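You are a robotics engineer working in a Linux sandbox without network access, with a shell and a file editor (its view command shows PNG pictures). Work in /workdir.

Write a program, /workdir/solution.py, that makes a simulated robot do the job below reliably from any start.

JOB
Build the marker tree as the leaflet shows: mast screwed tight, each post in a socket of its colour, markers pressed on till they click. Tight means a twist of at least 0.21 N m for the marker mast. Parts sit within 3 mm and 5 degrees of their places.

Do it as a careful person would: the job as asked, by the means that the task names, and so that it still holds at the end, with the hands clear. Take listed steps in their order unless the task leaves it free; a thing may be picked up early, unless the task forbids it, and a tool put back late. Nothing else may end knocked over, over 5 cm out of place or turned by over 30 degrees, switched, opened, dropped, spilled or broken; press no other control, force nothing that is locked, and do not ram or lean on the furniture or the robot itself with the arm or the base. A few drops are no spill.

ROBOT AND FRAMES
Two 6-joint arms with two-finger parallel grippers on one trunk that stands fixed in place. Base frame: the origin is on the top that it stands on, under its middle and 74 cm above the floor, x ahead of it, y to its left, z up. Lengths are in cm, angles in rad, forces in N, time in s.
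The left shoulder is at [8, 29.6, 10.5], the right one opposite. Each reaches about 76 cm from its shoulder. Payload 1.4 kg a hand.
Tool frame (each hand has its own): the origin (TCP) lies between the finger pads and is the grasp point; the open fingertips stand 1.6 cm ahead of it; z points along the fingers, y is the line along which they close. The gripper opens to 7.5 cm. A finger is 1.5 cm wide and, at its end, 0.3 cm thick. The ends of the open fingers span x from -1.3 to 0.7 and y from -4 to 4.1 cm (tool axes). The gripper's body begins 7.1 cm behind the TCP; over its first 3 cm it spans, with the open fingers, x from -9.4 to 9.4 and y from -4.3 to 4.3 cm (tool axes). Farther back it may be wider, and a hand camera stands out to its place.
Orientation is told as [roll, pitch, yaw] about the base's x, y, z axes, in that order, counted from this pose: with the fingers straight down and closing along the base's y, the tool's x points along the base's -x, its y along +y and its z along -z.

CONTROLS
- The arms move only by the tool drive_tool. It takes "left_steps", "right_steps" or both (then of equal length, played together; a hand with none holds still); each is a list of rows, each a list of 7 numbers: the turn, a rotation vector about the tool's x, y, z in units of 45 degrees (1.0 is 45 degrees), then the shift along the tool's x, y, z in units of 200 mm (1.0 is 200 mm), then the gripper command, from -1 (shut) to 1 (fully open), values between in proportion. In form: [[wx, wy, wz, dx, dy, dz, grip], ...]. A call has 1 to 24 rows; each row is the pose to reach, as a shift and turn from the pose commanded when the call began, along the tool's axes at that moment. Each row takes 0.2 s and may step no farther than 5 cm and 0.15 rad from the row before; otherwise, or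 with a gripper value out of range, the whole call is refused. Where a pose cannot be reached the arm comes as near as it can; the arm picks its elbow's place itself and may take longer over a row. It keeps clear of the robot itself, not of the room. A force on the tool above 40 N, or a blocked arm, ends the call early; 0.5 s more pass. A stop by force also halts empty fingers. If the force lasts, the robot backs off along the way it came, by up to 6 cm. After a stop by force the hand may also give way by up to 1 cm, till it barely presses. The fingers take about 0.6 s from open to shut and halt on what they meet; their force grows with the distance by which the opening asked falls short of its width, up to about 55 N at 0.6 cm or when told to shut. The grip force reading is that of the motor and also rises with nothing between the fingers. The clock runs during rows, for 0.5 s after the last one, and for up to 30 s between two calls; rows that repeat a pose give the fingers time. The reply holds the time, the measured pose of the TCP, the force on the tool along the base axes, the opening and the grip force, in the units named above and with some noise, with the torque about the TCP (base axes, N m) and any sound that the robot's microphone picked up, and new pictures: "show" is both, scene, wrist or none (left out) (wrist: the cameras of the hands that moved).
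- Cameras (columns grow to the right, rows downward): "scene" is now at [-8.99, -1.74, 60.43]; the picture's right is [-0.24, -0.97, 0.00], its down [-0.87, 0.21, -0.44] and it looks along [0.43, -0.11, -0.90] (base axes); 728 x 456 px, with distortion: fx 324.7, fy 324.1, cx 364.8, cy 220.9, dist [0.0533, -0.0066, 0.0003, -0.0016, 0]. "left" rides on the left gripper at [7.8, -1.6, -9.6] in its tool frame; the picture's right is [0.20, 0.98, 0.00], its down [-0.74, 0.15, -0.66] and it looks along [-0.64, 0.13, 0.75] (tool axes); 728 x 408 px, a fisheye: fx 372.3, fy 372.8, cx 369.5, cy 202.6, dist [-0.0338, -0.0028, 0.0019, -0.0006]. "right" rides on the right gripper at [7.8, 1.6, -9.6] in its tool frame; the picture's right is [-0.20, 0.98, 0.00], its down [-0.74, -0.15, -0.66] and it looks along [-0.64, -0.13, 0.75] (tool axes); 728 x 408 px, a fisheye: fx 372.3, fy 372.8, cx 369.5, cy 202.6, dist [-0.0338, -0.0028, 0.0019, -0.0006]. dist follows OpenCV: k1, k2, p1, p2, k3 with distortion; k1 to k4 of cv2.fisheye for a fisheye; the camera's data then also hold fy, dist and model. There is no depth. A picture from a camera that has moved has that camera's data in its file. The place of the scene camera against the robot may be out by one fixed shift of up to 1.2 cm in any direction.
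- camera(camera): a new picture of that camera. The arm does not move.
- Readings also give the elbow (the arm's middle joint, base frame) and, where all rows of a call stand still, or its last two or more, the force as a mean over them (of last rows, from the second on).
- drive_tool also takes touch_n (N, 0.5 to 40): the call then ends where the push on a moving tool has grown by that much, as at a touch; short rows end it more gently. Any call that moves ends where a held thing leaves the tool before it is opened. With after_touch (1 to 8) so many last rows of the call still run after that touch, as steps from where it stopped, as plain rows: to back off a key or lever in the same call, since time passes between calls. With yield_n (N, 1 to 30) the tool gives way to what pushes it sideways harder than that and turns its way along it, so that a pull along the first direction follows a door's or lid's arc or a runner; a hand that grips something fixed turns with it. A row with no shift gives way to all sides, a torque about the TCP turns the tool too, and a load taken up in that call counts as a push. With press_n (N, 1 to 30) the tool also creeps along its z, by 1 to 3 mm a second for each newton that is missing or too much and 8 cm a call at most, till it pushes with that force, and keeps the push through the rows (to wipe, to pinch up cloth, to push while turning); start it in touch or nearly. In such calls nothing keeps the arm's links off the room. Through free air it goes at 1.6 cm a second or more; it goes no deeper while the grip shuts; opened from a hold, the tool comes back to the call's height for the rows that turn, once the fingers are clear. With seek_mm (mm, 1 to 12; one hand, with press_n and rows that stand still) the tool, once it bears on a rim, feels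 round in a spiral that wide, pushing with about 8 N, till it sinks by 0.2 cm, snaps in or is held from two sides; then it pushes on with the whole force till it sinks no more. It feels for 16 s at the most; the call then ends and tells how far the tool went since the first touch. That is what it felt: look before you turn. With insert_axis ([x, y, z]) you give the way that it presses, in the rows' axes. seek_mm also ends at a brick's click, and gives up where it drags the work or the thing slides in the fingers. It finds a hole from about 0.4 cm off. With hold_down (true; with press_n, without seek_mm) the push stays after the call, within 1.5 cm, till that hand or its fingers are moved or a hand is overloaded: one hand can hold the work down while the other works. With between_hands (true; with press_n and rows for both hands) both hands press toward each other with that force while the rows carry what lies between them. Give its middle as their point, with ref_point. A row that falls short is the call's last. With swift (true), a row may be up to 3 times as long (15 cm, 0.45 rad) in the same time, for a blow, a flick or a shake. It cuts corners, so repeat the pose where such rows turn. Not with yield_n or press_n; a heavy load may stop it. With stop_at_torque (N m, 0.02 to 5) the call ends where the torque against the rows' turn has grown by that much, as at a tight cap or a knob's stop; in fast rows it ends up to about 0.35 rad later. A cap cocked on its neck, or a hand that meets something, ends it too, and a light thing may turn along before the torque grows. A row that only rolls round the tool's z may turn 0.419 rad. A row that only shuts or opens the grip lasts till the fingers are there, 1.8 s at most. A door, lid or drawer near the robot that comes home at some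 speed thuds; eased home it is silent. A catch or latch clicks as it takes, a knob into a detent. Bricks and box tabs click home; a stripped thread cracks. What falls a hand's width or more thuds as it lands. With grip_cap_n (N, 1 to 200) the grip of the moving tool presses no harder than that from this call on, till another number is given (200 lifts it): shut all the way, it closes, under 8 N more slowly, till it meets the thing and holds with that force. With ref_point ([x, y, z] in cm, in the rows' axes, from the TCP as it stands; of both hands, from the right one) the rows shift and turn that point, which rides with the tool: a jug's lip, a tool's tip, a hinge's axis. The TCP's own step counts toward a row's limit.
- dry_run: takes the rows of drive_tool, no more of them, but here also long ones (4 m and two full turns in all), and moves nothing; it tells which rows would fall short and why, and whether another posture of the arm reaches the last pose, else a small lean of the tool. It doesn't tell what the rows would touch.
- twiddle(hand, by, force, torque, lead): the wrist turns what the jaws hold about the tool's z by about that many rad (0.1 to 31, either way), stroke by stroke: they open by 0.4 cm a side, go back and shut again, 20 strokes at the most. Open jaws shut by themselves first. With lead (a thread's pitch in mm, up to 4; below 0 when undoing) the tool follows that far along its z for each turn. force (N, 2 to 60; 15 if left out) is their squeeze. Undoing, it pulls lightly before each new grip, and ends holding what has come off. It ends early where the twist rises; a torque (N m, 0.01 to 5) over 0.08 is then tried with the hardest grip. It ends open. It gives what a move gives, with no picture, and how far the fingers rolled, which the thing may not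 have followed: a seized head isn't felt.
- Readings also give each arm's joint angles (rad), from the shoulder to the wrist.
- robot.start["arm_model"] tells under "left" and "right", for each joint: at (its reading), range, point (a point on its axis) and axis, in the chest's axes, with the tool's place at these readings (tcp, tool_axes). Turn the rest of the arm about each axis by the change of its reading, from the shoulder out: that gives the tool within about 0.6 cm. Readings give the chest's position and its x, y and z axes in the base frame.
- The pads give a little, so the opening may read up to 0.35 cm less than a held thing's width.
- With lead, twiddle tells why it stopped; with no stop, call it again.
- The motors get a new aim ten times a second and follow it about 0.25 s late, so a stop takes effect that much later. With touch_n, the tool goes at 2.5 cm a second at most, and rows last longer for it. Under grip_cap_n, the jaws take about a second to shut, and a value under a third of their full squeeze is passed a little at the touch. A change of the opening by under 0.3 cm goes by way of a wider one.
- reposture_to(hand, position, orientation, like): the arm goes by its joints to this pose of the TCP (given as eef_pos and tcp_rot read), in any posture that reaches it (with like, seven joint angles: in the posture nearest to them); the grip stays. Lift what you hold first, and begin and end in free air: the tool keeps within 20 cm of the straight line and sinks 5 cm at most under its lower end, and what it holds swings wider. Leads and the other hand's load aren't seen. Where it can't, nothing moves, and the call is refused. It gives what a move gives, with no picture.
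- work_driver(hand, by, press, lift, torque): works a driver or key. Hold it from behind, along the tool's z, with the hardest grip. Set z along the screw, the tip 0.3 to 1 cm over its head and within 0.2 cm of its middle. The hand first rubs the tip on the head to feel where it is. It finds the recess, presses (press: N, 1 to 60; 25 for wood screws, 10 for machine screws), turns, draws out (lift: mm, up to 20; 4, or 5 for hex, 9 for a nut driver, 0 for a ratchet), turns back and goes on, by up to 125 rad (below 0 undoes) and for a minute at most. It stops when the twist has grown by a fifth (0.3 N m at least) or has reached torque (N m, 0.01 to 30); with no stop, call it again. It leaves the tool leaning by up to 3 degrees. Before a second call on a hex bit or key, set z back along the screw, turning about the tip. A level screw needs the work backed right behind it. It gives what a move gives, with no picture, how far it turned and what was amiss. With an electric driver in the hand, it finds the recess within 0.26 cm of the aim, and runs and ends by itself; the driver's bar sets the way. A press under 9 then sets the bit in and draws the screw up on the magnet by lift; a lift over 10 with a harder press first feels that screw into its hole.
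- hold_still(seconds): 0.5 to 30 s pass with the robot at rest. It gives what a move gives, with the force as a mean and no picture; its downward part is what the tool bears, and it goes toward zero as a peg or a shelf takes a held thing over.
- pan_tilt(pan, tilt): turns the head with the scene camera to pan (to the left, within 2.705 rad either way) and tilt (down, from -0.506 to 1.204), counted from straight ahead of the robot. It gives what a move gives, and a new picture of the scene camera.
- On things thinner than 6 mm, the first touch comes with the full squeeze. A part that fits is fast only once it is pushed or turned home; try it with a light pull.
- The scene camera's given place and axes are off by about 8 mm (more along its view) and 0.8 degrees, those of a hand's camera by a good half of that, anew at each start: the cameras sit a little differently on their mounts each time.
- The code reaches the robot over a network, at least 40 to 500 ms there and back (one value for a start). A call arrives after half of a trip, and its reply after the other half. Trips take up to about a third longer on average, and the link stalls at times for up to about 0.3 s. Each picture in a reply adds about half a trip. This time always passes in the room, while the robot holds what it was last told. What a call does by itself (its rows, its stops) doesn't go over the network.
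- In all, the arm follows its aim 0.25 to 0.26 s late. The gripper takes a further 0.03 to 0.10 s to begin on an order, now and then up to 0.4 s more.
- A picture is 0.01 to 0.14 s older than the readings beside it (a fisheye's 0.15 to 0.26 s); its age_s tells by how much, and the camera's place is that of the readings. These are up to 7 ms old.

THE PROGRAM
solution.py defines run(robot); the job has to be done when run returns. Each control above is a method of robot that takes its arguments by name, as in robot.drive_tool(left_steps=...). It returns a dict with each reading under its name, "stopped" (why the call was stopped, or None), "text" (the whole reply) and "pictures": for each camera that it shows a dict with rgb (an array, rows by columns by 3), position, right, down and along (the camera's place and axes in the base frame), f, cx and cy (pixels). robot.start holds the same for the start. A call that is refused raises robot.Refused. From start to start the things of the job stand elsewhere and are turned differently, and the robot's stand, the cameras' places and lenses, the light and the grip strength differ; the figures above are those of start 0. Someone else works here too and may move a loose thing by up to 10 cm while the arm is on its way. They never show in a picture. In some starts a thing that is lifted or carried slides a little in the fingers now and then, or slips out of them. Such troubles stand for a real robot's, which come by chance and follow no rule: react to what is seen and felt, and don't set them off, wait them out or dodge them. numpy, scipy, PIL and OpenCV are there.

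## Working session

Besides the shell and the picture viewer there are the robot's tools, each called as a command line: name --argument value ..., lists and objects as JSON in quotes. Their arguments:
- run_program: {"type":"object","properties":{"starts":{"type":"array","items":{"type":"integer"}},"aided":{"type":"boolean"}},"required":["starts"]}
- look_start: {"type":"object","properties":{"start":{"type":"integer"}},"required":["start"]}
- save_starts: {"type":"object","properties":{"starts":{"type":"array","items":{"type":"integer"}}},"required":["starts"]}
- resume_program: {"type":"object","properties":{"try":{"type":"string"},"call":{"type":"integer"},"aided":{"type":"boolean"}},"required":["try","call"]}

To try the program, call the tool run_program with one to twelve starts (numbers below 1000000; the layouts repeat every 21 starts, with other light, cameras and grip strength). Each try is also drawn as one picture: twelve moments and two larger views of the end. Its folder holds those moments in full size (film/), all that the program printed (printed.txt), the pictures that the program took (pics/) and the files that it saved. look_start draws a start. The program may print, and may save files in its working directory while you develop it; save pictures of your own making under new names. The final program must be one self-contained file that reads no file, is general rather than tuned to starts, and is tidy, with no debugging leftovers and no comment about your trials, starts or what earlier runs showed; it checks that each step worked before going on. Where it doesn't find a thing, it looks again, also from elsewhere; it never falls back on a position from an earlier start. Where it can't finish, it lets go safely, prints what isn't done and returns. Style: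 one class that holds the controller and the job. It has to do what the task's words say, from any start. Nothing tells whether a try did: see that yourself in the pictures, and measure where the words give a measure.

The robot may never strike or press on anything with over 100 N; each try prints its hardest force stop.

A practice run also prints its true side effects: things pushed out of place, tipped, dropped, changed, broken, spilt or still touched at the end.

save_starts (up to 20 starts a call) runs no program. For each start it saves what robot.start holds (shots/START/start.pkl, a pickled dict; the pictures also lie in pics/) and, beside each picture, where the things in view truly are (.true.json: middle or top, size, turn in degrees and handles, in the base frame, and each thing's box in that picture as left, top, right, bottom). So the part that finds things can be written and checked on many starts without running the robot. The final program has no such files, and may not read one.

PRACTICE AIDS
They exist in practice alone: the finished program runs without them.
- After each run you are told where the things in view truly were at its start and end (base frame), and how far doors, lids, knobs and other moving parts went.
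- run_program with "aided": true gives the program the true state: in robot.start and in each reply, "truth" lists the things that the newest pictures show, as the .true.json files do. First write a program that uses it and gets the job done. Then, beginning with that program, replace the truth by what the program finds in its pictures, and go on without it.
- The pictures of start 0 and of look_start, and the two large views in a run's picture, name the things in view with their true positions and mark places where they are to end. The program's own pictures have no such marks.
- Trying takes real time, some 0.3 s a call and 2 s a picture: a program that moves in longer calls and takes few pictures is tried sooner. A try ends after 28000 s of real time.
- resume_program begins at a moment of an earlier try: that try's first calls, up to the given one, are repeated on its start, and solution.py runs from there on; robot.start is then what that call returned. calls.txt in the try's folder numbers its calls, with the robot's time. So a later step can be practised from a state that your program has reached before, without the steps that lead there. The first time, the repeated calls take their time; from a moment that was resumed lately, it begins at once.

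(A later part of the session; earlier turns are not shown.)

```bash
cd /workdir/dev; wc -l src/*.py harness.py; cat src/70_job.py
```

```text
   279 src/10_geometry.py
   258 src/20_models.py
   343 src/30_core.py
   198 src/40_find.py
   219 src/50_move.py
   154 src/60_survey.py
   484 src/70_job.py
   102 harness.py
  2037 total

    # ------------------------------------------------------------ choosing grips

    def grips(self, part, how, leans, rolls=0.0, yaws=YAWS):
        """Tool poses in the part's axes, by way of holding and by turn about its axis."""
        ways = lift(how.height) @ spin(rolls + 0 * leans, AHEAD) @ spin(-leans, LEFT) @ DOWN
        if part is self.spider:
            arms = spin(ARM_ANGLES)[:, None] @ frame((3.5, 0, 0), [(0, 0, 0), (0, 0, np.pi)])
            grips = (arms.reshape(-1, 4, 4) @ ways[:, None]).reshape(-1, 1, 4, 4)
        else:
            grips = spin(yaws) @ ways[:, None]
        pose = self.world(part)
        if part in self.markers and tilt(pose) > 0.5:
            return grips @ frame((-0.05, 0, -1.05))
        shallow = how.height - how.lowest < 0.6 or tilt(pose) > 0.5
        aside = np.clip(0.2 + 0.8 * (pose @ grips)[..., 2, 0], -0.25, 0.3) if shallow else np.full(grips.shape[:2], 0.2)
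        grips = grips @ frame(aside[..., None] * AHEAD)
        tips = grid((-0.53, 0.64), np.array([-1, 1]) * (how.opening / 2 + 0.28), FINGER_TIP)
        depths = [(level - apply(tools, tips)[..., 2].min(-1)) / np.maximum(-tools[..., 2, 2], 0.3)
                  for tools, level in ((grips, how.lowest), (pose @ grips, self.ground(pose[:3, 3]) + 0.15))]
        return grips @ lift(-np.clip(np.maximum(*depths), 0.2, 1.3))

    def lifted(self, part, tools):
        """Where the tool goes first once it holds a part."""
        return lift(2.2) @ tools if part is self.spider or part in self.posts else tools @ lift(-2.2)

    def rate_picks(self, hand, part, tools):
        steps = [tools, tools @ lift(-2.2), tools @ lift(-HOVER), self.lifted(part, tools)]
        return self.rate(hand, np.stack(steps, -3), HANDLING[part.name].opening, [part])

    def rate_places(self, hand, part, tools, rise):
        steps = [tools, lift(rise / 2) @ tools, lift(rise) @ tools, tools @ lift(-3)]
        known, part.known = part.known, False
        cost = self.rate(hand, np.stack(steps, -3), HANDLING[part.name].opening)
        part.known = known
        return cost

    def plan(self, part, direct, thorough=False):
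        """The cheapest cost, hand and grip: either to take a part directly to its seat, or just to pick
        it up and stand it somewhere else."""
        how, draw = HANDLING[part.name], self.random.uniform
        leans, rolls, yaws = LEANS, 0.0, YAWS
        if thorough:
            leans, yaws = np.linspace(-1.15, 1.15, 46) + draw(-0.03, 0.03), np.linspace(-np.pi, np.pi, 73)[1:]
            rolls = draw(-0.25, 0.25, len(leans)) * (part in self.markers)
        if part in self.markers and tilt(self.world(part)) > 0.5:
            leans = np.linspace(-np.pi, np.pi, 240 if thorough else 90)
            rolls = draw(-0.35, 0.35, len(leans)) * thorough
        if direct and part is self.mast:
            leans, rolls = np.zeros(1), 0.0
        grips = self.grips(part, how, leans, rolls, yaws)
        awkward = np.repeat(((leans - 0.15) / 0.45) ** 2 + 10 * np.square(rolls), len(grips) // len(leans))
        best = Record(cost=np.inf, direct=direct)
        for hand in self.hands:
            picks = self.rate_picks(hand, part, self.world(part) @ grips)
            costs = picks.min(1) + awkward
            usable = np.isfinite(costs)
            if direct and usable.any():
                tools = self.seat_of(part) @ grips[usable]
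                costs[usable] += self.rate_places(hand, part, tools, how.travel + 1.8).min(1)
            way = costs.argmin()
            if costs[way] < best.cost:
                best = Record(cost=costs[way], direct=direct, hand=hand, grip=grips[way, picks[way].argmin()])
        return best

    def best_plan(self, part, direct=True):
        """A direct plan if there is a fair one; a marker that lies on its side is always stood up first."""
        direct = direct and not (part in self.markers and tilt(self.world(part)) > 0.5)
        plans = []
        for thorough in (False, True):
            plans += [self.plan(part, choice, thorough) for choice in {direct, False}]
            best = min(plans, key=lambda plan: plan.cost + 7 * (direct and not plan.direct))
            if best.cost < 7 and best.direct == direct:
                break
        if not np.isfinite(best.cost):
            raise RuntimeError(f"no way to grasp the {part.name}")
        return best

    # ------------------------------------------------------------ picking up and putting down

    def approach(self, hand, part, how, grip):
        """Brings the open fingers near a part and makes sure that it is there."""
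        self.set_opening(hand, how.opening)
        self.go(hand, self.joints_for(hand, self.world(part) @ grip @ lift(-HOVER)))
        axis = self.world(part)[:3, 2]
        if part.parent is None:
            self.loosen(part, [0.1, 0.1, 0, 0, 0, 0], frame(self.world(part)[:3, 3]))
        view = self.look(hand)
        if not self.shown(view, part, 0.5):
            if part.parent is not part.home:
                self.decoys.append(self.middle(part))
                self.lose(part)
                self.find(view, part)
            raise RuntimeError(f"the {part.name} isn't where it was")
        if self.world(part)[:3, 2] @ axis < 0.95:
            raise RuntimeError(f"the {part.name} lies otherwise than it seemed")

    def grasp(self, hand, part, how, grip):
        """Closes the fingers on a part with a grip given in its own axes."""
        self.approach(hand, part, how, grip)
        axis = self.world(part)[:3, 2]
        self.slide(hand, self.world(part) @ grip @ lift(-1.2))
        self.settle(hand, self.world(part) @ grip @ lift(-0.5), 0.15)
        if not self.shown(self.look(hand), part, 0.4) or self.world(part)[:3, 2] @ axis < 0.95:
            raise RuntimeError(f"the {part.name} isn't between the fingers")
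        self.settle(hand, self.world(part) @ grip, 0.09)
        self.set_opening(hand, 0)
        if not self.clasps(hand, how):
            raise RuntimeError(f"the fingers closed to {hand.width} cm on the {part.name}")

    @staticmethod
    def clasps(hand, how):
        return abs(hand.width - how.width + 0.1) < 0.35

    def pick(self, part, plan):
        hand = plan.hand
        self.grasp(hand, part, HANDLING[part.name], plan.grip)
        self.attach(part, hand)
        hand.held, hand.tries = part, 0 if plan.direct else INSERT_TRIES
        self.loosen(part, [0.04, 0.15, 0.02, 0.01, 0.01, 0.03 * (part is self.spider)], self.world(hand))
        self.slide(hand, self.lifted(part, self.world(hand)), 0.5)
        self.check_load(hand)

    def check_load(self, hand):
        """Looks at the held part, which may have slid in the fingers."""
        part, view = hand.held, self.picture(hand.name)
        if not self.clasps(hand, HANDLING[part.name]):
            raise RuntimeError(f"the {part.name} has left the fingers")
        pads = self.world(hand) @ lift(0.7)
        before, beads = self.snapshot(), apply(part.pose, part.shape.beads[:, :3])
        self.loosen(part, [0.3, 0.02, 0.3, 0.01, 0.1, 0.01], pads)
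        self.fit(view, part, 0.45)
        if norm(apply(part.pose, part.shape.beads[:, :3]) - beads).max() < 0.15:
            self.restore(before)
        self.loosen(part, [0.02, 0.01, 0.02, 0.002, 0.005, 0.002], pads)
        if not self.shown(self.see(view), part, 0.45):
            raise RuntimeError(f"the {part.name} can't be made out in the fingers")

    def let_go(self, hand):
        part, hand.held = hand.held, None
        self.set_opening(hand, HANDLING[part.name].opening)
        self.slide(hand, self.world(hand) @ lift(-3))

    def free_spots(self, hand, part):
        """Clear places on the table, the handiest first."""
        spots = self.cells[self.on_table & (self.inside_table(self.cells) > 10)]
        room = np.min([distance(solid, apply(inverse(self.world(body)), spots + UP))
                       for body in self.obstacles() for solid in body.shape.solids], 0)
        centre = self.world(self.base)[:3, 3]
        room = np.minimum(room, norm(spots - centre) - 11) - (part.shape.radius if part is self.spider else 1.5)
        nearer = min(self.hands, key=lambda arm: norm(arm.home[:3, 3] - centre))
        strain = sum(np.maximum(abs(norm(spots - arm.home[:3, 3]) - 32) - 7, 0) for arm in (hand, nearer))
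        cost = strain / 4 + np.maximum(9 - room, 0) + norm(spots - self.middle(part)) / 30
        chosen = []
        for spot in spots[np.argsort(cost)][np.sort(cost) < 14]:
            if all(norm(spot - other) > 5 for other in chosen):
                chosen.append(spot)
        return chosen[:15]

    def put_down(self, hand):
        """Stands the held part where it can be taken to its seat from. A marker that can't be stood up
        at once is laid down, turned as far as can be."""
        part, best = hand.held, (np.inf, None)
        slants = np.array([0, 0.15, -0.15, 1.25, -1.25, 1.5, -1.5, 1.8, -1.8] if part in self.markers else [0])
        upright = inverse(part.pose)[:3, :3]
        tools = spin(YAWS)[:, None] @ block_diag(upright, 1) @ spin(slants, LEFT)
        poses = tools @ part.pose
        tools = frame(np.concatenate([-poses[..., :2, 3], -underside(part.shape, poses)[..., None]], -1)) @ tools
        for spot in self.free_spots(hand, part):
            costs = self.rate_places(hand, part, frame(spot) @ tools, 2) + 8 * abs(slants)
            if costs.min() > best[0] or not np.isfinite(costs.min()):
                continue
            tool, before = frame(spot) @ tools.reshape(-1, 4, 4)[costs.argmin()], self.snapshot()
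            self.put(part, None, self.rest_of(part, tool @ part.pose), np.zeros(6))
            onward = min(self.plan(part, tilt(part.pose) < 0.5).cost, 30)
            self.restore(before)
            best = min(best, (costs.min() + onward, tool), key=lambda pair: pair[0])
            if best[0] < 4:
                break
        if best[1] is None:
            raise RuntimeError(f"no place to put the {part.name} down")
        self.go(hand, self.joints_for(hand, lift(2) @ best[1]))
        self.settle(hand, lift(0.6) @ best[1], 0.3)
        self.slide(hand, best[1], 0.15, push=3.5)
        pose = self.rest_of(part, self.world(part))
        self.lose(part)
        self.lay(part, pose, 0.3, 0.1)
        self.let_go(hand)
        self.look(hand)

    def rest_of(self, part, pose):
        """The pose in which a part that is let go at this one comes to rest."""
        if tilt(pose) > 0.5:
            rest = spin(np.arctan2(pose[1, 2], pose[0, 2])) @ spin(tilt(pose), LEFT)
        else:
            rest = spin(np.arctan2(pose[1, 0], pose[0, 0]))
        place = (apply(pose, part.shape.centre) - apply(rest, part.shape.centre))[0] * [1, 1, 0]
        return frame(place + (self.ground(place) - underside(part.shape, rest)) * UP) @ rest

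    # ------------------------------------------------------------ mounting

    def seat_of(self, part):
        return self.world(part.home) @ part.seat

    def offset(self, part):
        """Where a part is in the axes of its seat."""
        return inverse(self.seat_of(part)) @ self.world(part)

    def tool_over(self, hand, gap):
        """The tool pose that holds the hand's part straight over its seat."""
        part, seat = hand.held, self.seat_of(hand.held) @ lift(gap)
        if part is not self.spider:
            now = self.world(part)
            seat[:3, :3] = (swing(now[:3, 2], seat[:3, 2]) @ now)[:3, :3]
        return seat @ inverse(part.pose)

    def carry(self, hand):
        """Takes the held part over its seat; False if it can't be mounted as it is held."""
        part = hand.held
        rise = HANDLING[part.name].travel + 1.8
        turns = spin(np.zeros(1) if part is self.spider else np.arange(72) * np.pi / 36)
        tools = self.seat_of(part) @ turns @ inverse(part.pose)
        cost = self.rate_places(hand, part, tools, rise)
        if cost.min() > 25:
            return False
        self.go(hand, self.joints_for(hand, lift(rise) @ tools[cost.argmin()]))
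        return True

    def line_up(self, hand, gap):
        part = hand.held
        for _ in range(4):
            self.settle(hand, self.tool_over(hand, gap), 0.06, part.pose[:3, 3])
            self.check_load(hand)
            offset = self.offset(part)
            if norm(offset[:2, 3]) < 0.08 and tilt(offset) < 0.02:
                break

    def insert(self, hand):
        """Pushes the held part onto its seat. Raises RuntimeError unless it is seen or heard to go home."""
        part, how = hand.held, HANDLING[hand.held.name]
        self.check_load(hand)
        self.sounds = ""
        for attempt in range(3):
            self.line_up(hand, how.travel + 0.35)
            aside = frame(self.random.normal(size=3) * [0.05, 0.05, 0] * min(attempt, 1))
            self.slide(hand, aside @ self.tool_over(hand, how.travel - 0.3), 0.12, shake=0.006)
            sunk = self.offset(part)[2, 3] < how.travel - 0.15
            if not sunk:
                self.slide(hand, aside @ self.tool_over(hand, how.travel), 0.12, push=min(how.push, 4), shake=0.012)
                sunk = self.offset(part)[2, 3] < how.travel - 0.15
            if sunk or part is self.mast:
                self.slide(hand, self.tool_over(hand, 0), 0.25, push=how.push / 2)
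                self.slide(hand, self.tool_over(hand, 0), 0.25, push=how.push)
                if self.gone_home(hand):
                    return
            self.slide(hand, self.tool_over(hand, how.travel + 0.8), 0.25)
        raise RuntimeError(f"the {part.name} doesn't go onto its seat")

    def gone_home(self, hand):
        part = hand.held
        if part in self.markers:
            return "snap" in self.sounds or "click" in self.sounds
        self.check_load(hand)
        offset = self.offset(part)
        return offset[2, 3] < 0.25 and norm(offset[:2, 3]) < 0.25

    def mount(self, part):
        """Takes a part to its seat from wherever it is, by way of the table if one grip won't do."""
        for _ in range(8):
            if part.parent is part.home:
                break
            if not part.known:
                self.search([part])
            if part.parent not in self.hands:
                self.pick(part, self.best_plan(part))
            hand = part.parent
            hand.tries += 1
            if hand.tries > INSERT_TRIES or not self.carry(hand):
                self.put_down(hand)
                continue
            self.insert(hand)
            if part is self.mast:
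                self.screw(hand)
                continue
            self.slide(hand, self.world(hand), 0.2)
            self.put(part, part.home, part.seat, [0.04, 0.04, 0.15, 0.012, 0.012, 0.01 * (part is self.spider)])
            self.let_go(hand)
        else:
            raise RuntimeError(f"the {part.name} can't be brought to its seat")
        self.confirm(part)

    def confirm(self, part):
        """Makes sure by sight that a part sits on its seat."""
        hand, tried = min(self.hands, key=lambda arm: norm(self.world(arm)[:3, 3] - self.middle(part))), []
        view, scores = self.picture(hand.name), []
        for _ in range(4):
            if view is not None:
                scores.append(self.see(view).scores.get(part.number, 0))
                if scores[-1] > 0.55:
                    return
            view = self.take_best_view(self.hands, self.middle(part)[None], np.ones(1), tried)
        if max(scores) < 0.4:
            self.lose(part)
            raise RuntimeError(f"the {part.name} isn't on its seat")

    # ------------------------------------------------------------ screwing the mast

    def around_mast(self, grip, yaws):
        return self.world(self.base) @ lift(self.mast.pose[2, 3]) @ spin(yaws) @ grip

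    def turn(self, hand, grip, first, last, push=0.0, step=0.14, **options):
        """Turns the tool about the mast from one yaw of a grip to another."""
        self.sync(hand)
        yaws = np.linspace(first, last, int(abs(last - first) / step) + 2)[1:]
        postures = self.joints_for(hand, self.around_mast(grip, yaws))
        return self.play(hand, [q + self.pushing(hand, q, -push * UP) for q in postures], **options)

    def sweep(self, hand, grip, opening):
        """The highest and the lowest yaw to which a grip can be turned about the mast from yaw zero."""
        ends = []
        for way in (1, -1):
            yaws = way * np.arange(0, 4.5, 0.05)
            costs = self.rate(hand, self.around_mast(grip, yaws)[:, None], opening, [self.mast])
            ends.append(yaws[max(np.argmax(np.r_[costs[1:] > 12, True]) - 1, 0)])
        return ends

    def screw(self, hand):
        """Spins the held mast down its stud, stroke by stroke, until it is snug."""
        mast, how = self.mast, HANDLING["mast"]
        grip = inverse(self.seat_of(mast)) @ self.tool_over(hand, 0)
        self.put(mast, self.base, mast.seat, [0.03, 0.03, 0.1, 0.01, 0.01, 0])
        hand.held = None
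        first, last = self.sweep(hand, grip, 2.2)
        self.turn(hand, grip, 0, first, push=2)
        turned = 0
        while turned < 2.5 * THREAD_TURNS and first - last > 1:
            free = self.turn(hand, grip, first, last, push=3, stop_at_torque=0.15)
            yaw = twist(inverse(self.around_mast(np.eye(4), 0)) @ self.world(hand) @ inverse(grip))[5]
            yaw = last if free else last - 0.5 + (yaw - last + 0.5) % (2 * np.pi)
            turned += max(first - yaw, 1)
            self.set_opening(hand, 2.2)
            self.loosen(mast, [0.01, 0.01, 0.08, 0.005, 0.005, 0])
            self.look(hand)
            left = mast.pose[2, 3] - MAST_LEVEL
            if left < 0.15 and (not free or turned > 1.4 * THREAD_TURNS):
                break
            self.turn(hand, grip, yaw, first)
            self.set_opening(hand, 0)
            if not self.clasps(hand, how) or left > 0.42 and turned > 0.6 * THREAD_TURNS:
                self.attach(mast, hand)
                hand.held = mast
                raise RuntimeError("the mast's thread doesn't catch")
        self.set_opening(hand, how.opening)
        self.slide(hand, self.world(hand) @ lift(-3))

    def tighten(self):
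        """Turns the mast by its hub, with as many grips as it takes, until the twist is high enough."""
        mast, how = self.mast, HANDLING["hub"]
        grips = self.grips(mast, how, np.radians([-30, -24, -18, 18, 26]))
        tools = self.world(mast) @ grips
        steps = np.stack([tools @ lift(-HOVER), tools @ lift(-2.2), *(np.roll(tools, n, 1) for n in range(6))], 2)
        for attempt in range(10):
            costs = np.array([[self.rate(hand, steps[:, :, :count], how.opening, [mast]) + 8 - count
                               for count in (8, 6, 4)] for hand in self.hands]).min(1)
            if not np.isfinite(costs.min()):
                raise RuntimeError("no room to grasp the mast's hub")
            arm, way, yaw = np.unravel_index(costs.argmin(), costs.shape)
            hand = self.hands[arm]
            self.grasp(hand, mast, how, grips[way, yaw])
            torque = self.wrench(hand, inverse(lift(mast.pose[2, 3])) @ mast.pose @ grips[way, yaw], how.opening)
            self.set_opening(hand, how.opening)
            self.slide(hand, self.world(hand) @ lift(-3))
            if torque > max(TIGHTENING - 0.04 * attempt, TIGHT + 0.08):
                return
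        raise RuntimeError("the mast doesn't get tight")

    def wrench(self, hand, grip, opening):
        """Turns the grasped hub in small steps as far as there is room; gives the twist that was reached."""
        torques, reached = [0, 0], 0
        for yaw in np.arange(0, max(self.sweep(hand, grip, opening)[1], -1.8), -0.06):
            self.turn(hand, grip, yaw, yaw - 0.06, step=0.02)
            torques.append(hand.torque[2])
            reached = max(reached, np.median(torques[-3:]))
            if reached > TIGHTENING:
                break
        self.slide(hand, self.world(hand))
        return reached

    # ------------------------------------------------------------ the job

    def assign_seats(self):
        """Gives each part its seat, and lists the parts in the leaflet's order, the low ones of a kind first."""
        along = (inverse(self.world(self.base)) @ self.world(self.rack))[:2, 0]
        key = spin(np.round(np.arctan2(along[1], along[0]) / (np.pi / 2)) * np.pi / 2)
        length = {post.number: POST_LENGTH[colour] for post, colour in zip(self.posts, COLOURS)}
        posts = sorted(self.posts, key=lambda post: length[post.number])
        small = sorted(self.small, key=lambda marker: norm(self.middle(marker) - self.middle(self.base)))
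        seats = [(self.spider, self.base, lift(SPIDER_LEVEL) @ key), (self.collar, self.base, lift(COLLAR_LEVEL)),
                 (self.mast, self.base, lift(THREAD_START)), (self.large, self.mast, lift(MAST_LENGTH - PIN_LENGTH))]
        seats += [(post, self.spider, frame((*socket, SOCKET_DEPTH))) for post, socket in zip(self.posts, SOCKETS)]
        seats += [(marker, post, lift(length[post.number] - PIN_LENGTH)) for marker, post in zip(small, posts)]
        for part, home, seat in seats:
            part.home, part.seat = home, seat
        self.parts = [self.spider, self.collar, self.mast, *posts, *small, self.large]

    def in_the_way(self, part):
        """Whether a loose part would hinder the spider, or be hard to grasp beside the growing tree."""
        if part.parent is not None or norm((self.middle(part) - self.middle(self.base))[:2]) > 18:
            return False
        before, cost = self.snapshot(), self.plan(part, False).cost
        for earlier in self.parts[:self.parts.index(part)]:
            self.put(earlier, earlier.home, earlier.seat, np.zeros(6))
        spider, own = (self.moved_beads(self.world(body), body.shape.beads) for body in (self.spider, part))
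        under = np.min(cdist(spider[:, :2], own[:, :2]) - spider[:, 3:] - own[:, 3]) < 0.8
        hard = self.plan(part, False).cost > cost + 2.5
        self.restore(before)
        return under or hard

    def clear_away(self, part):
        if not part.known:
            self.search([part])
        if part.parent is None and self.in_the_way(part):
            self.pick(part, self.best_plan(part, direct=False))
        if part.parent in self.hands:
            self.put_down(part.parent)

    def recover(self):
        """After a hitch: takes note of a part that has left the fingers, and backs the last hand off."""
        hand, posture = self.aim
        self.barred.append((hand, posture))
        part = hand.held
        if part is not None and not self.clasps(hand, HANDLING[part.name]):
            self.lose(part)
            hand.held = None
        if hand.held is None and hand.opening == 0:
            self.set_opening(hand, min(hand.width + 1.8, 7.5))
        tool = self.world(hand)
        if tool[2, 3] < 17:
            self.slide(hand, tool @ lift(-2.5) if hand.held is None else lift(2.5) @ tool, 0.4)

    def persist(self, step, *arguments):
        """Tries a step again and again, each time from the state that the last try left."""
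        self.barred = []
        for tries_left in range(TRIES, -1, -1):
            try:
                return step(*arguments)
            except RuntimeError:
                with suppress(RuntimeError):
                    self.recover()
                if not tries_left:
                    raise

    def withdraw(self):
        """Puts down whatever is still held and takes both hands away from the tree."""
        for hand in self.hands:
            with suppress(RuntimeError):
                if hand.held is not None:
                    self.put_down(hand)
            with suppress(RuntimeError):
                self.set_opening(hand, max(hand.opening, 3.5))
                self.park(hand)

    def build(self):
        done = []
        try:
            self.wake()
            self.persist(self.survey)
            self.assign_seats()
            for part in self.parts[1:]:
                with suppress(RuntimeError):
                    self.persist(self.clear_away, part)
            for part in self.parts:
                self.persist(self.mount, part)
                if part is self.mast:
                    self.persist(self.tighten)
                done.append(part)
            print("The marker tree is built.")
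        except RuntimeError as error:
            print(f"Stopped: {error}. Not done:", ", ".join(part.name for part in self.parts if part not in done))
        self.withdraw()


def run(robot):
    TreeBuilder(robot).build()
```

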